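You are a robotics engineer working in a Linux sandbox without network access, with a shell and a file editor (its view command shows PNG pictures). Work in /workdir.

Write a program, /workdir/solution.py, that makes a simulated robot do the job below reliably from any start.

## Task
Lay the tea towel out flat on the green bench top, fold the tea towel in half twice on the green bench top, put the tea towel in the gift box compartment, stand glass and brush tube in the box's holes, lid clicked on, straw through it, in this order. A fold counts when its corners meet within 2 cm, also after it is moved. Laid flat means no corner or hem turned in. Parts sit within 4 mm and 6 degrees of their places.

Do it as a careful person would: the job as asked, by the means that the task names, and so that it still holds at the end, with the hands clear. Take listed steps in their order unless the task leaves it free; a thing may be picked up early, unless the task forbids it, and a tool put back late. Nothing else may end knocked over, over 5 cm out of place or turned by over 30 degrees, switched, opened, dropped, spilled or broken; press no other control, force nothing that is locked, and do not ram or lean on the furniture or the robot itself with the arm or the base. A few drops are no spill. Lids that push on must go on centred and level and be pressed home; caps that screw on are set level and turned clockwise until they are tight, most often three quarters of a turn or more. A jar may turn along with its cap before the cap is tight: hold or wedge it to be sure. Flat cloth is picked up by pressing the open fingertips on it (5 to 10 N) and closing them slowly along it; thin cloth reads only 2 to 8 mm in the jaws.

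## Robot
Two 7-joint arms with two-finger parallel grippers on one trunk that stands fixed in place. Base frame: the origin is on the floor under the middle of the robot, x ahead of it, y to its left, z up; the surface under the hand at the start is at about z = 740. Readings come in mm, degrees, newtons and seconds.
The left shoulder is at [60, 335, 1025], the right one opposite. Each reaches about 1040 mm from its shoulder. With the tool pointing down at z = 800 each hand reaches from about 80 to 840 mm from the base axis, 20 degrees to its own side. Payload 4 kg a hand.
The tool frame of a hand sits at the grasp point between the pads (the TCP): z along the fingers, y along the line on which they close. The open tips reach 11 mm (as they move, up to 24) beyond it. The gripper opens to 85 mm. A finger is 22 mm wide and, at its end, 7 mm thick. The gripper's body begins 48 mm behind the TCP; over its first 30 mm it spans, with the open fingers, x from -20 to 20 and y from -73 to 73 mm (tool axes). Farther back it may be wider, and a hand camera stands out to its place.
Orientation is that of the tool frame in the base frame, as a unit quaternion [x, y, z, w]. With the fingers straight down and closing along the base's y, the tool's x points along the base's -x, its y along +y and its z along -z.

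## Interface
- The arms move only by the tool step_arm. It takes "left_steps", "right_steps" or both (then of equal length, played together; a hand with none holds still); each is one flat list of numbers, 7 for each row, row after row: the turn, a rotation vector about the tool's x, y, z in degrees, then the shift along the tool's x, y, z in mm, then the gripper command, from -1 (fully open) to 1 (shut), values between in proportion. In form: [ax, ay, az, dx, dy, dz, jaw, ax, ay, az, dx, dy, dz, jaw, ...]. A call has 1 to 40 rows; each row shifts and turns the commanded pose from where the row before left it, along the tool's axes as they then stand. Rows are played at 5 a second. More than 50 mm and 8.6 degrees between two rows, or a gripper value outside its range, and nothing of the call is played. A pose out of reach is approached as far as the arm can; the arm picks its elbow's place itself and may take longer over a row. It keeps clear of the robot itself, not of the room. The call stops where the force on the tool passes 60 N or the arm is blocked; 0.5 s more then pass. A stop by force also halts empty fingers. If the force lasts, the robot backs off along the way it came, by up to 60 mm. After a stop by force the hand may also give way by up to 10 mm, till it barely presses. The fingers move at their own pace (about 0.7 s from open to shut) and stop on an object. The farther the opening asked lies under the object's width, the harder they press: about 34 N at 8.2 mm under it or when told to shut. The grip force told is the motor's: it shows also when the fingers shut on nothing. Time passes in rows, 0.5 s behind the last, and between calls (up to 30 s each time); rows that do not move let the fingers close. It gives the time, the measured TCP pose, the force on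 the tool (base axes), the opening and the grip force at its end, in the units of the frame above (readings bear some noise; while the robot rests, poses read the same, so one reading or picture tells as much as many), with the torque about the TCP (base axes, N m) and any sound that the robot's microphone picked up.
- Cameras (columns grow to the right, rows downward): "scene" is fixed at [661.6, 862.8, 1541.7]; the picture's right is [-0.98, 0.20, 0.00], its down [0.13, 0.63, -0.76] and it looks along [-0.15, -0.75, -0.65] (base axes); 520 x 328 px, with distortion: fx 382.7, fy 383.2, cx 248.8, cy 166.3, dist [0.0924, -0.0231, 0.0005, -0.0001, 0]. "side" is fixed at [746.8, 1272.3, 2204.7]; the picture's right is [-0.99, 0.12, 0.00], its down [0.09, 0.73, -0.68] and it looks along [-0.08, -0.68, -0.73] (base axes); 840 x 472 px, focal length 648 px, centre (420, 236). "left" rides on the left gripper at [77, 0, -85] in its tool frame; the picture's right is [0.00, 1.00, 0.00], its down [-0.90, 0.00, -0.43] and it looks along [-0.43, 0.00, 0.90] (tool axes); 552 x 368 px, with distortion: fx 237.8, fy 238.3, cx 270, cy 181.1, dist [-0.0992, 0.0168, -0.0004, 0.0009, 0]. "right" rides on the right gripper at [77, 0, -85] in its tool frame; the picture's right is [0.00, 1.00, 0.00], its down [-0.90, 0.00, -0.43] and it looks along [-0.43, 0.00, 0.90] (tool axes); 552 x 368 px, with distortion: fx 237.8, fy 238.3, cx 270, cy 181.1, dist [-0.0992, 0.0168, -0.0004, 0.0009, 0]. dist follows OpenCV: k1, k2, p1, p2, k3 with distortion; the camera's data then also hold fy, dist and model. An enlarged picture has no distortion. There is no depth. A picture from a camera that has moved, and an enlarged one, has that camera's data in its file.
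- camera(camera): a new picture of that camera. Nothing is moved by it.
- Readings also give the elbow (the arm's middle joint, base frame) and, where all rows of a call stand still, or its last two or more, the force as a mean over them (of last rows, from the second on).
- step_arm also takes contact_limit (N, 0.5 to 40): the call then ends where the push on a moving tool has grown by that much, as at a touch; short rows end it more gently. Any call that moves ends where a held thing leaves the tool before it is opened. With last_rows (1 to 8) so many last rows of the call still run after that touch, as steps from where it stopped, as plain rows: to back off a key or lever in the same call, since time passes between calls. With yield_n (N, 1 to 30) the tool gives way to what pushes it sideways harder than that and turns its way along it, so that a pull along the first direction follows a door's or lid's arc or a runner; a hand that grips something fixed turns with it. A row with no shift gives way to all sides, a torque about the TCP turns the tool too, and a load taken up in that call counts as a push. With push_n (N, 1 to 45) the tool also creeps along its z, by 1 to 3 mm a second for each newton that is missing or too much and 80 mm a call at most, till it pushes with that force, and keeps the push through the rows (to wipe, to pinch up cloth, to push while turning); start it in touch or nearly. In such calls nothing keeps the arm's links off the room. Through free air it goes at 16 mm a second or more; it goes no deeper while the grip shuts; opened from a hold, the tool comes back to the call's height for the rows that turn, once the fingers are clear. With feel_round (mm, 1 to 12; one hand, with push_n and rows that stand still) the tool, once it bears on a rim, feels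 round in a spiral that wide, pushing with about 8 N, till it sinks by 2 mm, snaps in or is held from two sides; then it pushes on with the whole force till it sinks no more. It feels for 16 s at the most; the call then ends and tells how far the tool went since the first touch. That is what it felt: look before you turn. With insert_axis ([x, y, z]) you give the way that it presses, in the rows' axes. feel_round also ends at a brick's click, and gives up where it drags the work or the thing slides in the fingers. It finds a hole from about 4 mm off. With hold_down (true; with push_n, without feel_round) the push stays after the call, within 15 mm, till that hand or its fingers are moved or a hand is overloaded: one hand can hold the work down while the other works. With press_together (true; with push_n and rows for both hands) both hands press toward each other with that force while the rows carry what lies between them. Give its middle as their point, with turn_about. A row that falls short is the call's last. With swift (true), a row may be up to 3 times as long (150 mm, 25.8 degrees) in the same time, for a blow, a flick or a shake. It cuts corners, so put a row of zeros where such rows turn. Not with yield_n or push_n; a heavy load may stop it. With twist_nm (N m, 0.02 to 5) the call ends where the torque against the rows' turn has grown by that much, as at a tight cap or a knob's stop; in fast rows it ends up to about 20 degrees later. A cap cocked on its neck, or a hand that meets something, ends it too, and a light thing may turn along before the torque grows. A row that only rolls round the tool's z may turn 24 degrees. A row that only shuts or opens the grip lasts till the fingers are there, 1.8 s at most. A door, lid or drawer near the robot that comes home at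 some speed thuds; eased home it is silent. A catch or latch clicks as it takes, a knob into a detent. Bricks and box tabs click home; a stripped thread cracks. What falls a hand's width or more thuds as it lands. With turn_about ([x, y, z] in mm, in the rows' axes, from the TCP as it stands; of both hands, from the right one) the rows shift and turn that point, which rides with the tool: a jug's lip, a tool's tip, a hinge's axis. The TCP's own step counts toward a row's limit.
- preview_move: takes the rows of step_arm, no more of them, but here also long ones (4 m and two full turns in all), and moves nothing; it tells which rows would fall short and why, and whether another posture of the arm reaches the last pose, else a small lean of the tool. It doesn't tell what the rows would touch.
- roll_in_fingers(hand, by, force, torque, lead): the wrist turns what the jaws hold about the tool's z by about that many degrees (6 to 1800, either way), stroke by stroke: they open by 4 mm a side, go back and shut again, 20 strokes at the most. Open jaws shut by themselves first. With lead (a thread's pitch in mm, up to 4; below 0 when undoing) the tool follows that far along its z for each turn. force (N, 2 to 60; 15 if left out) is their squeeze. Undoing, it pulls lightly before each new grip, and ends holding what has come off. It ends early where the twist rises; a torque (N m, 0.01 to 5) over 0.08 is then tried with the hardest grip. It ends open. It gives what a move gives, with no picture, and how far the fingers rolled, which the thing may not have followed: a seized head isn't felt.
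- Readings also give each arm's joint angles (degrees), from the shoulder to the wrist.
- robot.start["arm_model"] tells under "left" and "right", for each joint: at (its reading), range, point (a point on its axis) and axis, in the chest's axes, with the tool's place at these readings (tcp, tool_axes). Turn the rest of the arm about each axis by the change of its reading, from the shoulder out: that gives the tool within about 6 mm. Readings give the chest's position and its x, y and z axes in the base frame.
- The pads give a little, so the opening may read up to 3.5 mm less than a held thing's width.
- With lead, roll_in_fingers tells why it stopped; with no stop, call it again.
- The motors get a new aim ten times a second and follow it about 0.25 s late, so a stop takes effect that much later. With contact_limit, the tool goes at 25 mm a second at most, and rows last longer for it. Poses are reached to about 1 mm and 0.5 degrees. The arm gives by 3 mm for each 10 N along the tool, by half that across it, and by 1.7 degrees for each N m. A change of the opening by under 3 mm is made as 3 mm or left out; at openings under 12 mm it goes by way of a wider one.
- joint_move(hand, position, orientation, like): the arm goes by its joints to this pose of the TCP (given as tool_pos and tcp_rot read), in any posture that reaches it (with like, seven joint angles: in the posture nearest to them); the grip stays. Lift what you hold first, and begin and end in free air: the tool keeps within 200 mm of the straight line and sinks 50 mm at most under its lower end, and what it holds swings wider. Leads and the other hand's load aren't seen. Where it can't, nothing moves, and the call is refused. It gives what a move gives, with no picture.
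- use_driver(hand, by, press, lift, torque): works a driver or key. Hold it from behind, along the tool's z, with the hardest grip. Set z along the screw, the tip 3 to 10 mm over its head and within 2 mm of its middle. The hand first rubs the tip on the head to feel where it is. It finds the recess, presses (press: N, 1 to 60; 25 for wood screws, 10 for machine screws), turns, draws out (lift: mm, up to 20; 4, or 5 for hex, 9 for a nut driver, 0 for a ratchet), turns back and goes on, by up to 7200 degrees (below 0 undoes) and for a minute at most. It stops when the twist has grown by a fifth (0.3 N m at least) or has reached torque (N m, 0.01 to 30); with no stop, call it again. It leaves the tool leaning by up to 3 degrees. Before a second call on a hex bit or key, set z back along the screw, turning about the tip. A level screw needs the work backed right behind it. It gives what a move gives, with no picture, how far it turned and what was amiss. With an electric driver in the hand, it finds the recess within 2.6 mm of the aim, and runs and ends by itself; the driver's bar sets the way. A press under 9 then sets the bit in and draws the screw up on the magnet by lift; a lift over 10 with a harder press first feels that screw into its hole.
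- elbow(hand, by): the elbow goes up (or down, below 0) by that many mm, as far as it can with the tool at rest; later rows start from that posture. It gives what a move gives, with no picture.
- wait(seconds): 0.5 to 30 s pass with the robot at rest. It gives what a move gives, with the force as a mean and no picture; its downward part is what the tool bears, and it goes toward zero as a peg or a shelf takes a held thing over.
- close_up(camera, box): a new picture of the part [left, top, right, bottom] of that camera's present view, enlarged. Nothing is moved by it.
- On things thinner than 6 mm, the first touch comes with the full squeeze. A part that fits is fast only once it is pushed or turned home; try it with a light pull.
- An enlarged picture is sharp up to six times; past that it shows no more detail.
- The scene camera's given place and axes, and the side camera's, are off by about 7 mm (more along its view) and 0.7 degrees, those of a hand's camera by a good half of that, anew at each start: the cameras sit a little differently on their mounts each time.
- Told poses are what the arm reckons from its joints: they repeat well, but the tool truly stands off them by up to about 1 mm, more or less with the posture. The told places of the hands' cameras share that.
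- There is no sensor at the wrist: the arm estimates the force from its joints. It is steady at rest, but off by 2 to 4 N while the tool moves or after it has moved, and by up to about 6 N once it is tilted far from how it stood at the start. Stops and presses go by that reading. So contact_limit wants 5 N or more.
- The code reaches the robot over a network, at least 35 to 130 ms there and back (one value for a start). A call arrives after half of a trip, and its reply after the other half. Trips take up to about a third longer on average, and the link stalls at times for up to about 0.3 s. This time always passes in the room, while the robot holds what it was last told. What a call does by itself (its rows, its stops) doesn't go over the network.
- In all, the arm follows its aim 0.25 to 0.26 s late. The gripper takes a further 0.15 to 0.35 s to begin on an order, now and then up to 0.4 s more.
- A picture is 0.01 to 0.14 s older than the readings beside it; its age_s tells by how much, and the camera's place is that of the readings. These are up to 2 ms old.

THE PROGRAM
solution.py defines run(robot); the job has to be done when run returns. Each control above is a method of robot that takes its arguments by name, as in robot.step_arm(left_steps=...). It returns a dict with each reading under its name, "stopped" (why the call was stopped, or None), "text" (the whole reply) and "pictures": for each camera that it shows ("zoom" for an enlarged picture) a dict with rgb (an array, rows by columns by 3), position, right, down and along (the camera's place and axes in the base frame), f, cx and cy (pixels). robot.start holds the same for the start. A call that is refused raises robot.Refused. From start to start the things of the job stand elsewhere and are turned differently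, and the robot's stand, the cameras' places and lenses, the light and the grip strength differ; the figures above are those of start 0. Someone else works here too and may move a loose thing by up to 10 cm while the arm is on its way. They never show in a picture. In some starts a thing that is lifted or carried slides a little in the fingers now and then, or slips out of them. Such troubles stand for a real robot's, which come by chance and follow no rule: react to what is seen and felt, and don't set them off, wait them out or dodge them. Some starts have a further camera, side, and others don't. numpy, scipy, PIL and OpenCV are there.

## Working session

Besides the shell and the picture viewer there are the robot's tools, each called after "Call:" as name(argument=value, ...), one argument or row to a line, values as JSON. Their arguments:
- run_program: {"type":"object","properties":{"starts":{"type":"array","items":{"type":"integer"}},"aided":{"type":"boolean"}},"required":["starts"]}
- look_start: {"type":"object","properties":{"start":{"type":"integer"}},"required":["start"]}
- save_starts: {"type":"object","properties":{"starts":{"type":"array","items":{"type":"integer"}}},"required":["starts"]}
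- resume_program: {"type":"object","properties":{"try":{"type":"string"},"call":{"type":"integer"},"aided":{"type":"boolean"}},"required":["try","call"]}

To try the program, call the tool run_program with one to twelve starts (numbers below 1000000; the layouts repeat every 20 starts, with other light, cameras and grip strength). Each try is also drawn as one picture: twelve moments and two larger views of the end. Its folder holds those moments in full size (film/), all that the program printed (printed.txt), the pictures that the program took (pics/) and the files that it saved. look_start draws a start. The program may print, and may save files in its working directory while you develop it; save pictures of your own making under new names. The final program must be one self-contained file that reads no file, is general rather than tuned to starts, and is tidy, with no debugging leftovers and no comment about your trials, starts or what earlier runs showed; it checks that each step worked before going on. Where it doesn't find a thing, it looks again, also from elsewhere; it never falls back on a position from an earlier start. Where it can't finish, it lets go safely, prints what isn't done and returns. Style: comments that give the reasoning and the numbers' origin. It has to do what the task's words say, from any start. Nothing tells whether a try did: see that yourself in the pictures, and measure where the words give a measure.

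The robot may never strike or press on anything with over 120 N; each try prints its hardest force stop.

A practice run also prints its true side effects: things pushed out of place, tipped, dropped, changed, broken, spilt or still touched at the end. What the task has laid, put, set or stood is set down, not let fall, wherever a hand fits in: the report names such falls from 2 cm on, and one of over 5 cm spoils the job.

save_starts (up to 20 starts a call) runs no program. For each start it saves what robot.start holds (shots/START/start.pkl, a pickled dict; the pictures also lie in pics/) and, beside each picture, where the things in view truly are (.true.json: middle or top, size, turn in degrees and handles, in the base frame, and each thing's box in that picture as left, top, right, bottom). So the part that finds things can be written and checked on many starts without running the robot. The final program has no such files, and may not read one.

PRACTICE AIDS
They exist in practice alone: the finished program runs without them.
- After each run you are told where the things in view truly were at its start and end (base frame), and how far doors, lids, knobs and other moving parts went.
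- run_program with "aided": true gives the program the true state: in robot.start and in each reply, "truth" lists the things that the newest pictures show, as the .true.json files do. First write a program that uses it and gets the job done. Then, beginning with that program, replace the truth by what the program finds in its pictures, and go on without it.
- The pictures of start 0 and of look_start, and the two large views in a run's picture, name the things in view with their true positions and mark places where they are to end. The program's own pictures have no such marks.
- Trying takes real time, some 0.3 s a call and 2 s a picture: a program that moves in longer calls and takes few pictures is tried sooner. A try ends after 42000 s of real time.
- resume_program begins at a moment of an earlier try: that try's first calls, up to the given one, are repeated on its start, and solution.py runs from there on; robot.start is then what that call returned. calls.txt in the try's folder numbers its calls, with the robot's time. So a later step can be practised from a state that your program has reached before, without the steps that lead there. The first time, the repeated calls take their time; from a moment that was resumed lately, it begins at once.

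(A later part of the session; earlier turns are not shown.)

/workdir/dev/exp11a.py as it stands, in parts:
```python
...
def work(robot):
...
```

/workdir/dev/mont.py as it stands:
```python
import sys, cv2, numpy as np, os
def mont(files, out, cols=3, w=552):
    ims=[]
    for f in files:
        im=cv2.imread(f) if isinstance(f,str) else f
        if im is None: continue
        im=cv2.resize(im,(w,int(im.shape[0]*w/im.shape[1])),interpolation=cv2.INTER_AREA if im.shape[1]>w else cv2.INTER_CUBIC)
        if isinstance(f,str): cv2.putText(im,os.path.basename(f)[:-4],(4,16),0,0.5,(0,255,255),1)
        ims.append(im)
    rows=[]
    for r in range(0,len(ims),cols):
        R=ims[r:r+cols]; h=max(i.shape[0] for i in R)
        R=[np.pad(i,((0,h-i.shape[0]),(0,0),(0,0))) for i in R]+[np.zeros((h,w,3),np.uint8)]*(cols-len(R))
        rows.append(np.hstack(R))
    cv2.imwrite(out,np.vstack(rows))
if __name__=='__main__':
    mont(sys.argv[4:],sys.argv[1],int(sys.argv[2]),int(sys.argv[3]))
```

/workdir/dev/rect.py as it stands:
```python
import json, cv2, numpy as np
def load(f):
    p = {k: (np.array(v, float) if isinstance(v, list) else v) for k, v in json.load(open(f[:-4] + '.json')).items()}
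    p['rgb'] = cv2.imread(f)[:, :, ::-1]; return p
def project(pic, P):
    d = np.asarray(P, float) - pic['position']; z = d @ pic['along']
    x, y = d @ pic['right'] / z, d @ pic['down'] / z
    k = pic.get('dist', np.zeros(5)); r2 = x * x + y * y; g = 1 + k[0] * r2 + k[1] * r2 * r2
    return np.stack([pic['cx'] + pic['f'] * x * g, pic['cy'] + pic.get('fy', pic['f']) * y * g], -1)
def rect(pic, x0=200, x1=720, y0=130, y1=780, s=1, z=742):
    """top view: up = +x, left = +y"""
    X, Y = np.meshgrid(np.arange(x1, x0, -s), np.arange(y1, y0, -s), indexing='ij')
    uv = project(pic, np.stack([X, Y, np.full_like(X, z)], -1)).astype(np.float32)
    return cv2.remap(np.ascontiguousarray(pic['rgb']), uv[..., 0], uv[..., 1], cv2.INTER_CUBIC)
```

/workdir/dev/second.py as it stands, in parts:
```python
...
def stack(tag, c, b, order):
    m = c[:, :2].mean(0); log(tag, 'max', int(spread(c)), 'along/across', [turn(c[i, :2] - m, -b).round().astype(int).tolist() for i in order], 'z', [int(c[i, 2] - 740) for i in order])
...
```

View /workdir/v/m.png

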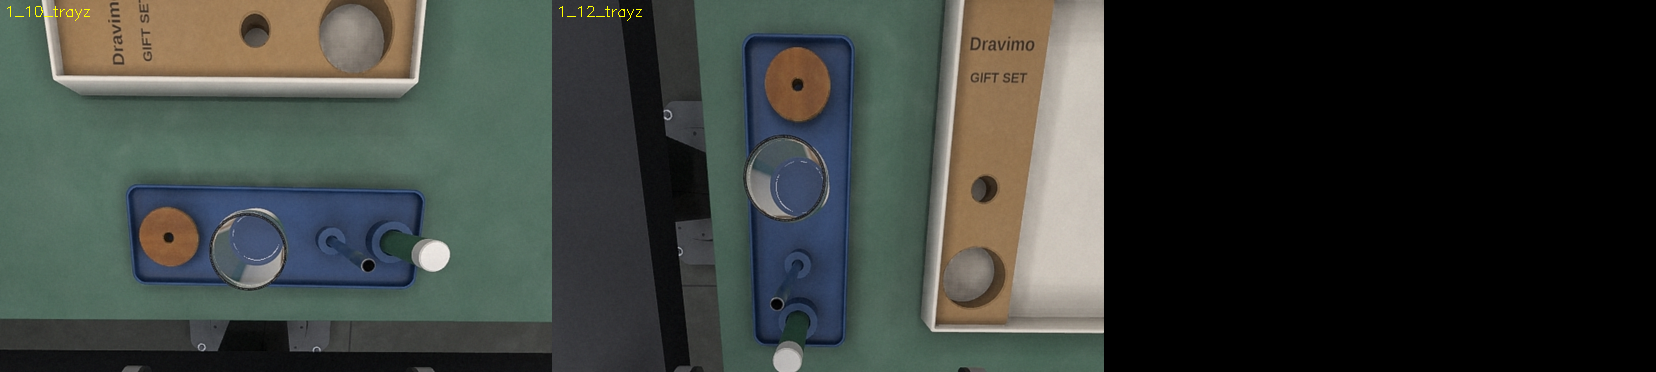

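```bash
cd /workdir; python3 dev/mont.py v/m.png 3 552 v/s/1_03_box.png v/s/1_04_boxz.png v/s/1_06_boxz.png v/s/8_13_lid.png v/s/8_14_glass.png v/s/8_15_tube.png v/s/9_17_boxz.png v/s/9_19_boxz.png v/s/9_21_boxz.png 2>&1; cat shots/0/pics/000_scene.true.json | head -c 2500
```

```text
{"time_s": 0.0, "things": [{"name": "tea towel", "centre": [381.0, 438.0, 765.0], "corners": [[302.0, 489.0, 741.0], [358.0, 333.0, 789.0], [402.0, 356.0, 784.0], [478.0, 547.0, 762.0]], "top_z": 810.0, "own_corners": [[478.0, 547.0, 762.0], [465.0, 467.0, 747.0], [316.0, 411.0, 777.0], [357.0, 493.0, 779.0]], "lies_open": 0.17, "box": [299, 246, 377, 336]}, {"name": "green bench top", "top": [630.0, 230.0, 740.0], "size": [1250.0, 800.0], "yaw": 90.0}, {"name": "gift box compartment", "top": [529.0, -76.0, 744.0], "size": [218.0, 280.0], "yaw": -94.0}, {"name": "gift box", "centre": [531.0, -40.0, 760.0], "size": [300.0, 290.0, 40.0], "yaw": -94.0, "tilt": 0, "foot_top_z": [740.0, 780.0], "box": [184, 133, 287, 210]}, {"name": "gift glass", "centre": [297.0, -28.0, 801.0], "size": [56.0, 56.0, 112.0], "yaw": 91.0, "tilt": 0, "foot_top_z": [745.0, 857.0], "box": [295, 131, 316, 170]}, {"name": "short steel straw", "centre": [298.0, -98.0, 822.0], "size": [8.0, 8.0, 155.0], "yaw": 91.0, "tilt": 0, "foot_top_z": [745.0, 900.0], "box": [297, 111, 303, 144]}, {"name": "green brush tube", "centre": [299.0, -154.0, 801.0], "size": [21.0, 21.0, 112.0], "yaw": 91.0, "tilt": 0, "foot_top_z": [745.0, 857.0], "box": [289, 112, 298, 138]}, {"name": "dark gift lid", "centre": [295.0, 54.0, 753.0], "size": [55.0, 55.0, 17.0], "yaw": 91.0, "tilt": 0, "foot_top_z": [745.0, 762.0], "box": [303, 171, 322, 186]}, {"name": "narrow parts tray", "centre": [297.0, -46.0, 754.0], "size": [280.0, 95.0, 29.0], "yaw":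 -89.0, "tilt": 0, "foot_top_z": [740.0, 769.0], "box": [277, 133, 331, 192]}]}
```

View /workdir/v/m.png

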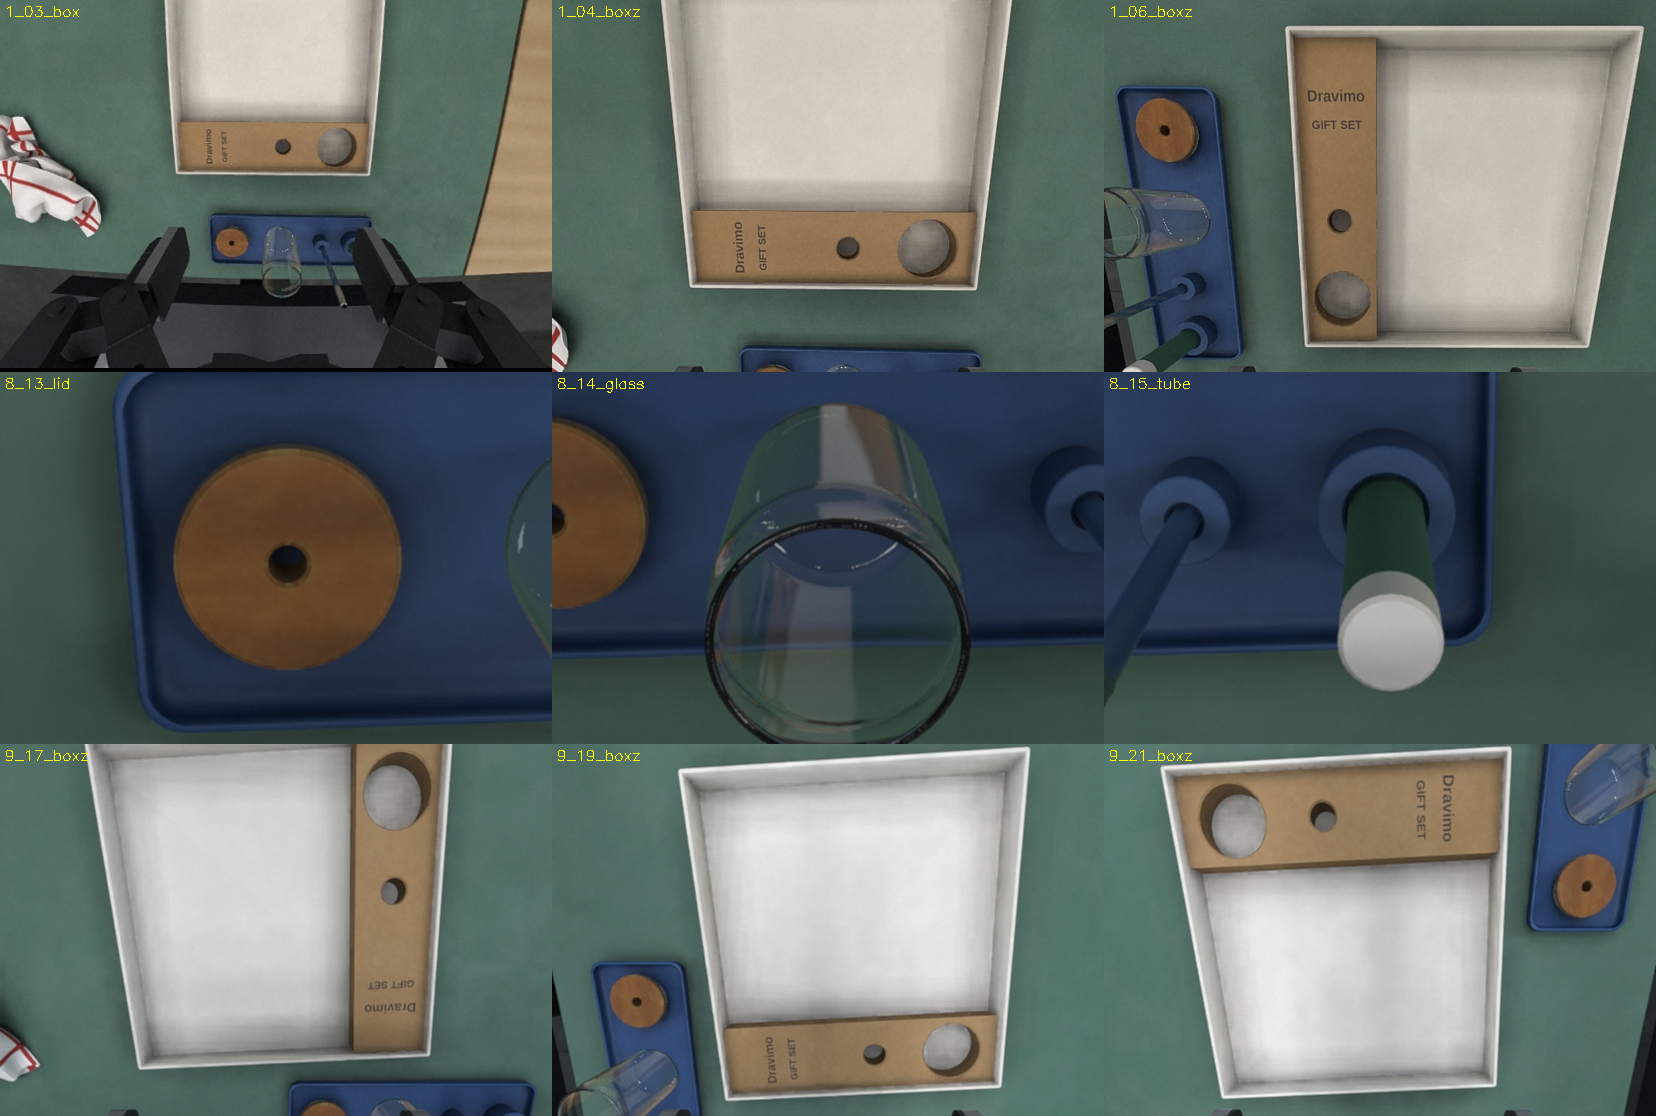

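View /workdir/start0/pics/000_scene.png

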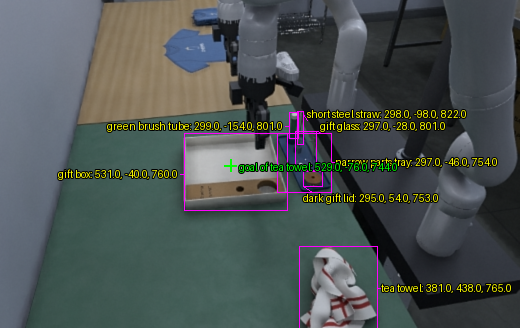

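```bash
cd /workdir; cat > dev/colstat.py <<'E'
import pickle, numpy as np, cv2, glob, json, sys
sys.path.insert(0,'dev')
from rect import project
def dirv(a): return np.array([np.cos(np.radians(a)), np.sin(np.radians(a)),0])
def col(pic,P):
    u,v=project(pic,np.array(P,float)); u,v=int(u),int(v); im=pic['rgb']
    if 3<u<im.shape[1]-3 and 3<v<im.shape[0]-3: return im[v-1:v+2,u-1:u+2].reshape(-1,3).mean(0)
    return np.full(3,np.nan)
for s in (1,2,4,8,9,10,15,19):
    S=pickle.load(open(f'runs/019_start{s}/survey.pkl','rb')); T={t['name']:t for t in S[2]['truth']}
    B=T['gift box']; b=np.array(B['centre']); u=dirv(B['yaw']); n=dirv(B['yaw']+90); tr=np.array(T['narrow parts tray']['centre'])
    for i in (2,3,9,16):
        p=S[i]['pic']
        c=dict(bench=col(p,[420,b[1]+215,740]),floor=col(p,b+20*u-[0,0,16]),ins=col(p,b-110*u+8*n+[0,0,16]),lid=col(p,np.array(T['dark gift lid']['centre'])+[15,0,9]),tray=col(p,tr+[30,-25,-9]),table=col(p,[450,-470,740]))
        print(s,i,' '.join(f"{k} {np.nan_to_num(v).round().astype(int).tolist()}" for k,v in c.items()))
E
python3 dev/colstat.py
```

```text
1 2 bench [89, 117, 103] floor [228, 221, 211] ins [163, 130, 92] lid [128, 88, 58] tray [54, 73, 108] table [175, 149, 114]
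1 3 bench [84, 111, 97] floor [222, 214, 203] ins [148, 116, 83] lid [124, 84, 55] tray [52, 70, 104] table [169, 144, 108]
1 9 bench [75, 101, 87] floor [0, 0, 0] ins [0, 0, 0] lid [126, 86, 56] tray [53, 71, 104] table [150, 127, 93]
1 16 bench [90, 121, 106] floor [221, 221, 210] ins [153, 127, 90] lid [121, 83, 53] tray [56, 77, 113] table [174, 153, 117]
2 2 bench [82, 114, 105] floor [207, 214, 215] ins [146, 129, 99] lid [127, 95, 64] tray [44, 67, 108] table [175, 159, 129]
2 3 bench [78, 108, 102] floor [206, 213, 213] ins [152, 133, 100] lid [116, 82, 53] tray [45, 71, 117] table [0, 0, 0]
2 9 bench [79, 111, 102] floor [0, 0, 0] ins [0, 0, 0] lid [136, 104, 72] tray [56, 81, 125] table [0, 0, 0]
2 16 bench [90, 118, 109] floor [230, 229, 224] ins [168, 139, 101] lid [119, 81, 52] tray [48, 72, 114] table [0, 0, 0]
4 2 bench [70, 98, 89] floor [177, 181, 177] ins [124, 104, 76] lid [107, 78, 51] tray [46, 68, 103] table [146, 131, 102]
4 3 bench [77, 106, 97] floor [192, 197, 192] ins [137, 115, 84] lid [105, 76, 50] tray [43, 64, 99] table [161, 144, 112]
4 9 bench [71, 100, 90] floor [0, 0, 0] ins [0, 0, 0] lid [116, 86, 59] tray [51, 73, 110] table [153, 137, 106]
4 16 bench [93, 129, 120] floor [255, 255, 255] ins [182, 156, 116] lid [123, 90, 61] tray [53, 78, 122] table [199, 179, 146]
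8 2 bench [79, 102, 91] floor [0, 0, 0] ins [141, 113, 80] lid [106, 73, 47] tray [42, 62, 94] table [163, 141, 108]
8 3 bench [70, 91, 81] floor [0, 0, 0] ins [131, 105, 74] lid [101, 69, 42] tray [39, 59, 91] table [153, 133, 100]
8 9 bench [73, 97, 85] floor [0, 0, 0] ins [0, 0, 0] lid [110, 76, 50] tray [54, 74, 110] table [160, 138, 104]
8 16 bench [73, 98, 85] floor [0, 0, 0] ins [137, 114, 77] lid [96, 66, 41] tray [35, 54, 81] table [150, 133, 98]
9 2 bench [90, 118, 107] floor [216, 216, 212] ins [155, 129, 94] lid [105, 73, 49] tray [45, 67, 106] table [162, 142, 111]
9 3 bench [85, 113, 103] floor [216, 215, 211] ins [155, 128, 93] lid [112, 76, 50] tray [46, 69, 110] table [164, 144, 112]
9 9 bench [85, 115, 103] floor [0, 0, 0] ins [0, 0, 0] lid [133, 92, 67] tray [66, 90, 136] table [170, 148, 116]
9 16 bench [94, 125, 115] floor [229, 230, 229] ins [164, 137, 102] lid [127, 88, 59] tray [54, 79, 125] table [184, 163, 130]
10 2 bench [69, 99, 89] floor [184, 191, 187] ins [127, 108, 78] lid [98, 70, 47] tray [46, 67, 98] table [143, 127, 100]
10 3 bench [76, 104, 96] floor [194, 199, 196] ins [138, 116, 84] lid [26, 30, 29] tray [54, 73, 109] table [145, 129, 100]
10 9 bench [77, 108, 98] floor [0, 0, 0] ins [0, 0, 0] lid [108, 77, 52] tray [51, 73, 109] table [0, 0, 0]
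10 16 bench [75, 104, 92] floor [205, 209, 199] ins [139, 117, 82] lid [21, 22, 21] tray [52, 70, 100] table [150, 134, 102]
15 2 bench [68, 97, 93] floor [213, 223, 228] ins [153, 134, 103] lid [116, 87, 62] tray [50, 76, 126] table [177, 163, 141]
15 3 bench [67, 94, 91] floor [212, 220, 226] ins [152, 133, 103] lid [120, 90, 64] tray [49, 75, 123] table [0, 0, 0]
15 9 bench [65, 91, 88] floor [0, 0, 0] ins [0, 0, 0] lid [118, 87, 62] tray [55, 80, 130] table [166, 153, 130]
15 16 bench [63, 87, 84] floor [197, 199, 203] ins [142, 121, 93] lid [112, 80, 56] tray [47, 69, 113] table [0, 0, 0]
19 2 bench [78, 117, 112] floor [205, 224, 231] ins [147, 133, 103] lid [116, 89, 63] tray [49, 78, 124] table [173, 167, 138]
19 3 bench [83, 125, 120] floor [218, 239, 246] ins [155, 140, 108] lid [119, 91, 64] tray [53, 83, 133] table [0, 0, 0]
19 9 bench [73, 112, 107] floor [0, 0, 0] ins [0, 0, 0] lid [114, 87, 62] tray [52, 81, 130] table [0, 0, 0]
19 16 bench [85, 130, 126] floor [214, 237, 247] ins [154, 144, 111] lid [117, 91, 66] tray [53, 83, 134] table [0, 0, 0]
```

```bash
mkdir -p /workdir/f; cd /workdir; cat > f/a_head.py <<'E'
"""Pack a gift box: flatten and twice fold a tea towel, then stand glass, brush tube, lid and straw."""
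import cv2
import numpy as np
from scipy.optimize import least_squares
from scipy.spatial.transform import Rotation

BENCH = 740.0
SHOULDER = {'left': np.array([60., 335., 1025.]), 'right': np.array([60., -335., 1025.])}
HANDS = ('left', 'right')
KEEP = np.nan


class Failed(Exception):
    """A step did not work."""


# ---------------------------------------------------------------- plane geometry

def unit(v):
    v = np.asarray(v, float)
    return v / (np.linalg.norm(v) + 1e-9)


def length(v):
    return float(np.linalg.norm(v))


def toward(angle):
    """Unit vector(s) of a heading in degrees."""
    return np.stack([np.cos(np.radians(angle)), np.sin(np.radians(angle))], -1)


def heading(v):
    return float(np.degrees(np.arctan2(v[1], v[0])))


def left_of(v):
    return np.array([-v[1], v[0]])


def turned(v, angle):
    c, s = toward(angle)
    return np.array([c * v[0] - s * v[1], s * v[0] + c * v[1]])


def nearest(angle, to, period=360):
    """The angle, changed by whole periods so that it comes nearest to another."""
    return to + (angle - to + period / 2) % period - period / 2


E
cat > f/b_picture.py <<'E'
# ---------------------------------------------------------------- pictures

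class Picture:
    """One camera picture with its geometry. mount is the camera's shift (mm) and turn (degrees)
    against its told place, in its own axes."""

    def __init__(self, data, mount=np.zeros(6), gain=np.ones(3)):
        self.data = data
        self.rgb = data['rgb'].astype(np.float32) * np.float32(gain) if 'rgb' in data else None
        told = np.array([data['right'], data['down'], data['along']], float)
        self.position = np.array(data['position'], float) + mount[:3] @ told
        self.axes = Rotation.from_rotvec(mount[3:], degrees=True).as_matrix() @ told
        self.focal = np.array([data['f'], data.get('fy', data['f'])])
        self.centre = np.array([data['cx'], data['cy']])
        self.dist = np.array(data.get('dist', np.zeros(5)), float)

    def _bend(self, q):
        k1, k2, p1, p2, _ = self.dist
        x, y = q[..., 0], q[..., 1]
        r2 = x * x + y * y
        g = 1 + k1 * r2 + k2 * r2 * r2
        return np.stack([x * g + 2 * p1 * x * y + p2 * (r2 + 2 * x * x),
                         y * g + p1 * (r2 + 2 * y * y) + 2 * p2 * x * y], -1)

    def pixel(self, xy, z):
        """Where points at height z show; points behind or far beside the view land off the picture."""
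        xy = np.asarray(xy, float)
        d = (np.concatenate([xy, np.broadcast_to(z, xy.shape[:-1])[..., None]], -1) - self.position) @ self.axes.T
        q = np.clip(d[..., :2] / np.maximum(d[..., 2:], 1e-3), -3, 3)
        return self.centre + self.focal * self._bend(q)

    def place(self, pixel, z):
        """The points at height z that show at these pixels."""
        seen = (np.asarray(pixel, float) - self.centre) / self.focal
        q = seen
        for _ in range(8):
            q = q + seen - self._bend(q)
        ray = q @ self.axes[:2] + self.axes[2]
        return self.position[:2] + ray[..., :2] * ((z - self.position[2]) / ray[..., 2:])

    def colour(self, xy, z):
        """Colours on a 2D array of points at height z; NaN outside the picture."""
        uv = (self.pixel(xy, z) - PIXEL_CENTRE).astype(np.float32)
        return cv2.remap(self.rgb, uv[..., 0], uv[..., 1], cv2.INTER_LINEAR, borderValue=(np.nan,) * 3)

    def circle(self, near, z, radius, search, line=0.0):
        """Finds a level circle within search mm of near: an edge, or a dark line that many mm wide.
        Gives its centre, the share of its round that was seen, its radius and the points seen."""
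        step = max(0.25, (self.position[2] - z) / self.focal[0] / 2)
        smooth = max(2 * step, 0.6)

        def strength(centres, radii, angles):
            rays = toward(angles)[:, None, :]
            at = lambda more: self.colour((centres[:, None, None, :] + rays * (radii + more)[:, None])
                                          .reshape(len(centres), -1, 2), z)
            if line:
                s = (np.minimum(at(-line - smooth / 2), at(line + smooth / 2)) - at(0)).mean(-1)
            else:
                s = np.linalg.norm(at(smooth) - at(-smooth), axis=-1)
            return np.nan_to_num(s).clip(0).reshape(len(centres), len(angles), len(radii))

        # The votes saturate, so that a whole faint circle beats a part of a strong one.
        span = np.arange(-search, search + 0.01, smooth)
        grid = np.stack(np.meshgrid(span, span), -1).reshape(-1, 2)[:32000] + near
        votes = np.tanh(strength(grid, np.array([radius]), np.arange(0, 360, 10.)) / 25).mean((1, 2))
        centre, size = grid[np.argmax(votes)], radius
        angles = np.arange(0, 360, 5.)
        for band in (2.5 * smooth, 2 * smooth):
            radii = size + np.linspace(-band, band, 21)
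            s = strength(centre[None], radii, angles)[0]
            top = s.argmax(1)
            good = (s.max(1) > 10) & (top > 0) & (top < 20)
            if good.sum() < 15:
                return centre, 0.0, size, None
            weight = (s - 0.7 * s.max(1, keepdims=True)).clip(0) * (abs(np.arange(21) - top[:, None]) < 6) + 1e-9
            points = (centre + toward(angles) * (weight @ radii / weight.sum(1))[:, None])[good]
            miss = lambda p: np.linalg.norm(points - p[:2], axis=1) - p[2]
            fit = least_squares(lambda p: np.r_[miss(p), 0.5 * (p[2] - radius)], [*centre, size],
                                loss='cauchy', f_scale=0.3 * smooth).x
            centre, size = fit[:2], fit[2]
        on = abs(miss(fit)) < 0.8 * smooth
        return centre, on.sum() / len(angles), size, points[on]


E
cat > dev/geo.py <<'E'
import pickle, sys, time
PIXEL_CENTRE=float(sys.argv[1]) if len(sys.argv)>1 else 0.5
exec(open('/workdir/f/a_head.py').read()+open('/workdir/f/b_picture.py').read())
s=1
S=pickle.load(open(f'runs/019_start{s}/survey.pkl','rb')); T={t['name']:t for t in S[2]['truth']}
B=T['gift box']; b=np.array(B['centre'][:2]); u=toward(B['yaw']); n=left_of(u)
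P=Picture(S[6]['pic'])
a=np.arange(160,-160,-.5); G=b+a[:,None,None]*u+a[None,:,None]*n
cv2.imwrite('v/m.png',np.nan_to_num(np.hstack([Picture(S[i]['pic']).colour(G,775) for i in (6,8)]))[...,::-1])
E
python3 dev/geo.py
```

```text
[ WARN:0@0.629] global loadsave.cpp:1063 imwrite_ Unsupported depth image for selected encoder is fallbacked to CV_8U.
```

View /workdir/v/m.png

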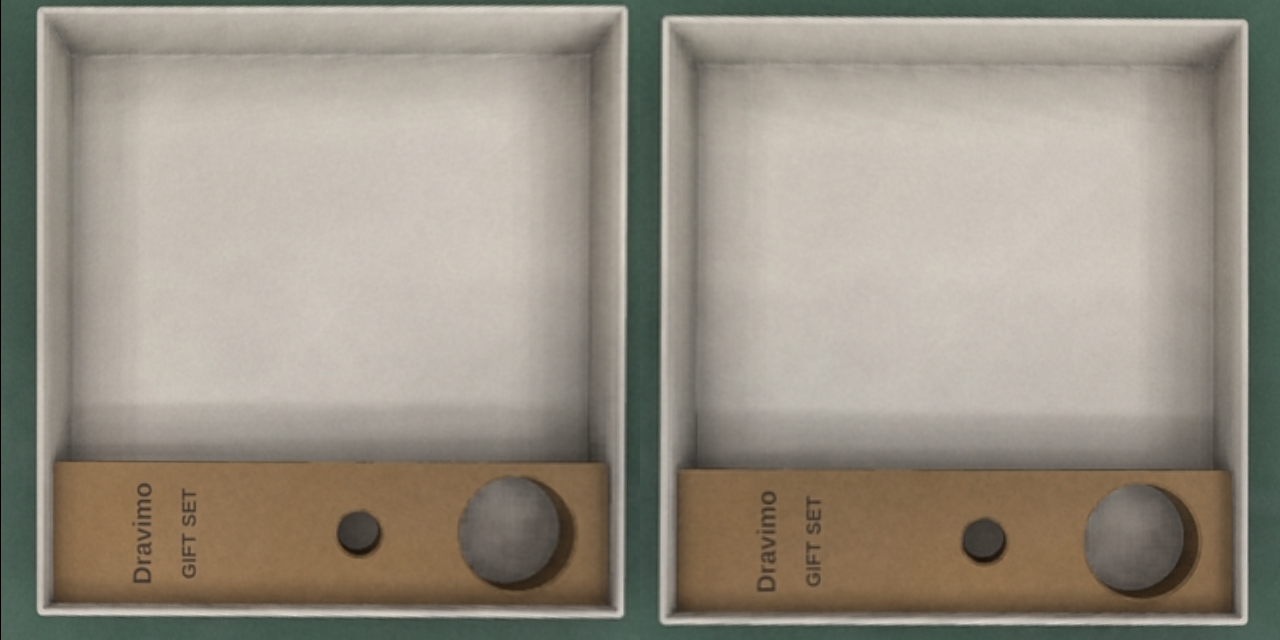

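```bash
cd /workdir; cat > dev/geo.py <<'E'
import pickle, sys, time
PIXEL_CENTRE=float(sys.argv[1]) if len(sys.argv)>1 else 0.5
exec(open('/workdir/f/a_head.py').read()+open('/workdir/f/b_picture.py').read())
np.set_printoptions(suppress=True,precision=2,linewidth=200)
for s in (1,2,4,8,9,10,15,19):
    S=pickle.load(open(f'runs/019_start{s}/survey.pkl','rb')); T={t['name']:t for t in S[2]['truth']}
    B=T['gift box']; b=np.array(B['centre'][:2]); u=toward(B['yaw']); n=left_of(u)
    xy=lambda k: np.array(T[k]['centre'][:2])
    F=dict(big=(b-108*u-95*n,775,29,0),small=(b-108*u-15*n,775,11.7,0),lid=(xy('dark gift lid'),762,27,0),bore=(xy('dark gift lid'),762,5,0),rim=(xy('gift glass'),857,26,1.8),cap=(xy('green brush tube'),857,10.5,0),straw=(xy('short steel straw'),900,3.6,0))
    for h in ('right',):
        obs=[]; t0=time.time()
        for i,e in enumerate(S):
            if e['h']!=h or 'dist' in e['pic']: continue
            P=Picture(e['pic'])
            for k,(c,z,r,l) in F.items():
                uv=P.pixel(c,z)
                if not (20<uv[0]<532 and 20<uv[1]<P.rgb.shape[0]-20): continue
                c1,q,r1,pts=P.circle(c,z,r,9,l)
                if s==1: print('  ',i,k,c1-c,round(q,2),round(r1,2))
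                if q>.7: obs.append((k,e['pic'],P.pixel(pts,z)))
        ks=sorted({o[0] for o in obs}); x0=np.r_[np.zeros(6),np.ravel([[*F[k][0],F[k][1],F[k][2]] for k in ks])]
        def res(x):
            out=[x[:3]/4*.5,x[3:6]/.4*.5,(x-x0)[8::4]/3]
            for k,pic,uv in obs:
                f=x[6+4*ks.index(k):][:4]; P=Picture({a:v for a,v in pic.items() if a!='rgb'},x[:6])
                out.append((np.linalg.norm(P.place(uv,f[2])-f[:2],axis=1)-f[3])*.5)
            return np.concatenate(out)
        r=least_squares(res,x0,loss='soft_l1',f_scale=.5)
        print(s,h,'mount',r.x[:6],'rms',np.sqrt(np.mean(r.fun[6+len(ks):]**2))*2,len(obs),round(time.time()-t0,1))
        for j,k in enumerate(ks):
            f=r.x[6+4*j:][:4]; d=f[:2]-F[k][0]
            print('    ',k,turned(f[:2]-b,-B['yaw']) if k in('big','small') else d,f[2:],sum(o[0]==k for o in obs))
E
python3 dev/geo.py
```

```text
   4 big [-4.73 -0.95] 0.93 29.12
   4 small [-4.39 -2.52] 1.0 11.35
   6 big [ 1.46 -2.73] 0.9 29.1
   6 small [ 1.59 -4.42] 1.0 11.28
   6 lid [ 4.31 -4.67] 1.0 27.24
   6 bore [ 4.16 -4.48] 1.0 4.64
   8 big [-2.36  4.73] 0.9 28.73
   8 small [-2.23  3.16] 1.0 11.32
   8 lid [-1.76  3.6 ] 0.99 27.58
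   8 bore [-1.67  3.45] 1.0 4.74
   10 lid [-2.63 -3.06] 1.0 27.4
   10 bore [-2.71 -2.73] 1.0 4.81
   10 rim [-3.36 -1.79] 0.89 25.29
   10 cap [-3.24 -2.19] 0.99 10.54
   10 straw [-3.22 -1.96] 1.0 3.21
   12 big [-0.93 -3.85] 0.86 28.8
   12 small [-1.36 -5.04] 1.0 11.37
   12 lid [ 3.34 -4.86] 0.99 27.39
   12 bore [ 3.37 -4.48] 1.0 4.85
   12 rim [ 1.43 -3.76] 0.76 25.09
   12 straw [ 0.93 -3.63] 1.0 3.15
   13 lid [-2.53 -2.06] 1.0 27.67
   13 bore [-2.58 -2.06] 1.0 4.73
   14 rim [-3.35 -1.12] 0.49 25.44
   15 cap [-2.9  -1.71] 0.94 10.51
1 right mount [ 0.06 -1.9  -0.8  -0.29  0.3   0.17] rms 0.25578444903822606 24 2.1
     big [-109.02  -95.43] [770.31  29.27] 4
     bore [ 1.03 -0.62] [761.94   4.75] 5
     cap [ 0.27 -0.69] [856.86  10.49] 2
     lid [ 0.99 -0.72] [761.67  27.51] 5
     rim [-0.03 -0.49] [857.16  25.21] 2
     small [-109.05  -15.92] [769.58  11.52] 4
     straw [-0.1  -0.83] [899.88   3.18] 2
2 right mount [ 0.85 -2.3  -7.12 -0.34 -0.08 -0.38] rms 0.2828579825012991 22 2.9
     big [-108.68  -91.79] [775.01  28.49] 2
     bore [0.67 1.08] [761.85   4.81] 5
     cap [-0.06  1.15] [856.55  10.45] 2
     lid [0.66 1.13] [761.45  27.45] 5
     rim [-0.11  0.99] [856.97  25.3 ] 2
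     small [-109.12  -13.95] [769.96  11.57] 4
     straw [0.42 0.79] [899.86   3.25] 2
4 right mount [-1.53 -2.27 -1.05 -0.05  0.2   0.14] rms 0.21444596602562033 25 1.9
     big [-108.37  -95.47] [770.03  29.52] 4
     bore [0.77 0.26] [761.89   4.66] 6
     cap [ 0.73 -0.83] [856.92  10.48] 2
     lid [0.73 0.29] [761.    27.59] 6
     rim [ 0.83 -0.54] [857.04  25.42] 2
     small [-108.44  -17.37] [775.27  11.42] 3
     straw [ 0.39 -0.08] [899.89   3.11] 2
8 right mount [-2.42  2.87  8.13 -0.27  0.06 -0.61] rms 0.19134813850051294 22 2.1
     big [-110.02  -94.12] [774.65  28.61] 3
     bore [-0.26  0.1 ] [762.52   4.54] 5
     cap [0.26 0.32] [856.85  10.5 ] 2
     lid [-0.26  0.1 ] [762.03  27.54] 5
     rim [-0.73  0.52] [857.08  25.23] 2
     small [-111.19  -15.21] [774.45  11.47] 3
     straw [-0.11  0.28] [900.11   3.01] 2
9 right mount [ 1.61  4.14  4.25 -0.29 -0.51 -0.03] rms 0.24050256525195904 21 3.1
     big [-109.17  -93.05] [774.59  28.39] 3
     bore [ 0.25 -0.5 ] [760.45   4.88] 5
     cap [-0.25 -0.32] [855.36  10.44] 2
     lid [ 0.12 -0.41] [759.8   27.44] 5
     rim [-0.14 -0.44] [857.03  24.99] 1
     small [-108.62  -14.1 ] [774.28  11.44] 3
     straw [-0.48 -0.18] [899.93   3.29] 2
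10 right mount [ 2.8   3.08  4.62  0.16  0.16 -0.23] rms 0.22980275873149808 21 2.4
     big [-109.73  -95.75] [769.19  29.43] 5
     bore [-0.61 -0.02] [761.92   4.58] 3
     cap [-0.89 -0.84] [857.29  10.5 ] 2
     lid [-0.7  -0.01] [761.1   27.69] 3
     rim [-1.01  0.04] [857.07  25.4 ] 2
     small [-109.4   -15.75] [769.88  11.37] 4
     straw [-0.61 -0.18] [899.96   2.97] 2
15 right mount [-1.69 -3.25  6.58 -0.1   0.06 -0.27] rms 0.2012252106697056 19 1.9
     big [-107.57  -90.55] [775.02  28.46] 1
     bore [0.06 0.41] [761.16   4.76] 5
     cap [-0.25  0.62] [855.24  10.5 ] 2
     lid [0.05 0.42] [760.69  27.46] 5
     rim [0.23 1.15] [857.03  25.13] 1
     small [-108.19  -12.6 ] [770.51  11.41] 3
     straw [-0.53  0.99] [900.05   3.18] 2
19 right mount [-2.15 -0.49  4.04  0.25 -0.07  0.03] rms 0.24558314924658356 22 1.9
     big [-109.44  -93.21] [770.63  29.29] 3
     bore [-0.3   0.11] [760.56   4.75] 5
     cap [0.19 0.4 ] [855.77  10.48] 2
     lid [-0.29  0.11] [760.03  27.6 ] 5
     rim [0.9 0.5] [857.21  25.18] 2
     small [-109.06  -13.95] [770.44  11.52] 3
     straw [-0.1   0.44] [900.11   3.17] 2
```

```bash
cd /workdir; cat > dev/holes.py <<'E'
import json,glob,numpy as np
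exec(open('/workdir/f/a_head.py').read())
for i in range(20):
    T={}
    for f in glob.glob(f'shots/{i}/pics/*.true.json'):
        for t in json.load(open(f))['things']: T[t['name']]=t
    B=T['gift box']; b=np.array(B['centre'][:2]); u=toward(B['yaw']); n=left_of(u)
    big,small=b-109*u-95*n,b-109*u-15.5*n; tr=T['narrow parts tray']
    print(i,'box',b,B['yaw'],'big',big.round(),[int(length(big-SHOULDER[h][:2])) for h in HANDS],'small',small.round(),[int(length(small-SHOULDER[h][:2])) for h in HANDS],'tray',tr['centre'][:2],tr['yaw'],'lid',T['dark gift lid']['centre'][:2],'edge',T['green bench top']['top'][:2], [ (k) for k in T if k not in ('tea towel','green bench top','gift box compartment','gift box','gift glass','short steel straw','green brush tube','dark gift lid','narrow parts tray')])
import pickle
S=pickle.load(open('shots/0/start.pkl','rb')); print(S['arm_model']['left']['range'],S['arm_model']['right']['range'])
E
python3 dev/holes.py
```

```text
0 box [531. -40.] -94.0 big [444.  75.] [463, 561] small [523.  70.] [533, 615] tray [297.0, -46.0] -89.0 lid [295.0, 54.0] edge [630.0, 230.0] []
1 box [588. -17.] 0.0 big [ 479. -112.] [612, 474] small [479. -32.] [557, 516] tray [313.0, -49.0] -91.0 lid [314.0, 51.0] edge [630.0, 230.0] []
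2 box [623.  77.] 43.0 big [608. -67.] [679, 610] small [554.  -9.] [601, 591] tray [304.0, 17.0] -93.0 lid [309.0, 117.0] edge [630.0, 280.0] []
3 box [609.  68.] 103.0 big [726. -17.] [753, 738] small [649. -35.] [695, 660] tray [291.0, -62.0] -90.0 lid [291.0, 38.0] edge [630.0, 230.0] []
4 box [641.  29.] -71.0 big [516. 101.] [512, 630] small [591. 127.] [570, 703] tray [366.0, -64.0] -91.0 lid [368.0, 35.0] edge [680.0, 280.0] []
5 box [576.   6.] -92.0 big [485. 118.] [476, 621] small [564. 115.] [550, 676] tray [305.0, -52.0] -94.0 lid [312.0, 47.0] edge [630.0, 280.0] []
6 box [565.  40.] -64.0 big [432.  96.] [441, 569] small [503. 131.] [487, 643] tray [302.0, -43.0] -89.0 lid [301.0, 57.0] edge [630.0, 280.0] []
7 box [582. -35.] -82.0 big [473.  60.] [496, 571] small [551.  71.] [558, 637] tray [300.0, -52.0] -91.0 lid [302.0, 48.0] edge [630.0, 230.0] []
8 box [674.  14.] 11.0 big [ 585. -100.] [681, 575] small [570. -22.] [622, 598] tray [317.0, -77.0] -89.0 lid [315.0, 23.0] edge [630.0, 230.0] []
9 box [549.  41.] 93.0 big [650. -63.] [711, 649] small [570. -67.] [649, 576] tray [324.0, -114.0] -90.0 lid [324.0, -14.0] edge [630.0, 230.0] []
10 box [ 539. -145.] -94.0 big [452. -30.] [535, 496] small [531. -35.] [599, 558] tray [303.0, -51.0] -88.0 lid [300.0, 49.0] edge [630.0, 230.0] []
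11 box [609.  45.] 114.0 big [740. -16.] [765, 751] small [667. -48.] [718, 671] tray [300.0, -96.0] -88.0 lid [297.0, 4.0] edge [630.0, 230.0] []
12 box [557. -10.] -72.0 big [433.  64.] [460, 546] small [509.  89.] [511, 617] tray [297.0, -91.0] -88.0 lid [293.0, 9.0] edge [630.0, 230.0] []
13 box [575.  54.] -104.0 big [509. 183.] [474, 685] small [586. 164.] [553, 724] tray [314.0, 7.0] -88.0 lid [311.0, 107.0] edge [630.0, 280.0] []
14 box [580.   7.] 114.0 big [711. -54.] [758, 709] small [638. -86.] [715, 629] tray [308.0, -62.0] -84.0 lid [297.0, 37.0] edge [630.0, 230.0] []
15 box [588.  94.] 92.0 big [687. -12.] [716, 705] small [607. -14.] [649, 634] tray [339.0, -82.0] -90.0 lid [339.0, 18.0] edge [630.0, 230.0] []
16 box [549.  87.] 86.0 big [636. -28.] [681, 652] small [557. -23.] [612, 586] tray [298.0, -84.0] -93.0 lid [304.0, 16.0] edge [630.0, 230.0] []
17 box [567.  -2.] -80.0 big [455.  89.] [465, 579] small [533. 103.] [526, 644] tray [305.0, -79.0] -86.0 lid [298.0, 21.0] edge [630.0, 230.0] []
18 box [568. -12.] -68.0 big [439.  53.] [472, 542] small [513.  83.] [518, 616] tray [301.0, -44.0] -87.0 lid [295.0, 56.0] edge [630.0, 230.0] []
19 box [576.  83.] -87.0 big [475. 187.] [441, 667] small [555. 191.] [515, 722] tray [304.0, 26.0] -93.0 lid [309.0, 126.0] edge [630.0, 330.0] []
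[[-175.0, 175.0], [-126.0, 126.0], [-175.0, 175.0], [2.0, 145.0], [-175.0, 175.0], [-117.0, 117.0], [-175.0, 175.0]] [[-175.0, 175.0], [-126.0, 126.0], [-175.0, 175.0], [2.0, 145.0], [-175.0, 175.0], [-117.0, 117.0], [-175.0, 175.0]]
```

```bash
cd /workdir; grep -h "STOP" runs/*/log.txt | cut -c1-140 | sed 's/[0-9]\+/N/g' | sort | uniq -c | sort -rn | head; grep -h "SHORT" runs/*/log.txt | cut -c1-420 | head -3; python3 - <<'E'
import pickle
S=pickle.load(open('/workdir/shots/0/start.pkl','rb')); print([k for k in S]); print(S['text'][:300])
E
head -5 runs/019_start1/calls.txt | cut -c1-300
```

```text
     20   STOP stopped in row N (left hand): the held thing left the tool; the commanded pose is now the measured one
     14   STOP stopped in row N (right hand): the held thing left the tool; the commanded pose is now the measured one
     14   STOP stopped in row N (left hand): the arm was blocked (hand on the other arm); the commanded pose is now the measured one
      6   STOP stopped in row N (right hand): the force on the tool passed its limit at N N (the readings are from after the stop); th
      5   STOP stopped in row N (left hand): the force on the tool passed its limit at N N (the readings are from after the stop) (han
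      4   STOP stopped in row N (right hand): the arm was blocked (hand on the other arm); the commanded pose is now the measured one
      2   STOP stopped in row N (left hand): the force on the tool passed its limit at N N (the readings are from after the stop); the
      2   STOP stopped in row N (left hand): the arm was blocked (arm near the other arm); the commanded pose is now the measured one
      1   STOP stopped in row N (right hand): the force on the tool passed its limit at N N (the readings are from after the stop) (ha
      1   STOP stopped in row N (right hand): the arm was blocked; the commanded pose is now the measured one
  SHORT left 6.3 time_s: 51.1 | left_tool_pos: [499.2, 672.5, 767.6] | left_tcp_rot: [0.973, 0.232, 0.004, -0.001] | left_wrist_force: [-2.2, -1.9, 12.8] | left_moment: [0.22, 0.08, 0.11] | left_gripper_width: 23.6 | left_grasp_force: 0.3 | left_joint angles: [-30.6, 50.9, 13.5, 82.9, -14.3, 47.4, 22.1] | left_elbow: [339.1, 501.1,
  SHORT left 6.7 time_s: 54.1 | left_tool_pos: [499.1, 675.8, 767.5] | left_tcp_rot: [0.972, 0.234, 0.005, 0.0] | left_wrist_force: [0.0, 1.4, 10.4] | left_mean force: [-0.12, 1.25, 10.38] | left_moment: [0.32, 0.03, 0.08] | left_gripper_width: 0.0 | left_grasp_force: 27.3 | left_joint angles: [-31.0, 51.0, 13.4, 82.6, -14.5, 47.5,
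  SHORT left 229.7 time_s: 69.1 | left_tool_pos: [436.5, 514.3, 996.9] | left_tcp_rot: [0.908, 0.392, -0.136, -0.061] | left_wrist_force: [-0.2, -1.0, -0.9] | left_moment: [0.27, 0.03, 0.02] | left_gripper_width: 65.3 | left_grasp_force: 0.0 | left_joint angles: [-5.3, 30.2, 26.7, 80.1, -4.3, 87.3, -15.4] | left_elbow: [272.9, 355.9,
['stopped', 'text', 'time_s', 'left_tool_pos', 'left_tcp_rot', 'left_wrist_force', 'left_moment', 'left_gripper_width', 'left_grasp_force', 'left_joint angles', 'left_elbow', 'right_tool_pos', 'right_tcp_rot', 'right_wrist_force', 'right_moment', 'right_gripper_width', 'right_grasp_force', 'right_joint angles', 'right_elbow', 'chest position', 'chest axes', 'pictures', 'arm_model']
time_s: 0.0
left_tool_pos: [509.9, 189.5, 1049.9]
left_tcp_rot: [0.0, 1.0, 0.0, 0.001]
left_wrist_force: [0.0, 0.0, 0.0]
left_moment: [0.0, 0.0, 0.0]
left_gripper_width: 85.2
left_grasp_force: 0.1
left_joint angles: [-5.2, 26.8, -36.7, 76.4, 15.8, 81.8, 149.3]
left_elbow: [244.8, 353.9, 1402.0]
righ
1 0.1 s camera
2 0.2 s camera
3 5.5 s step_arm
4 5.6 s camera
5 7.1 s step_arm
```

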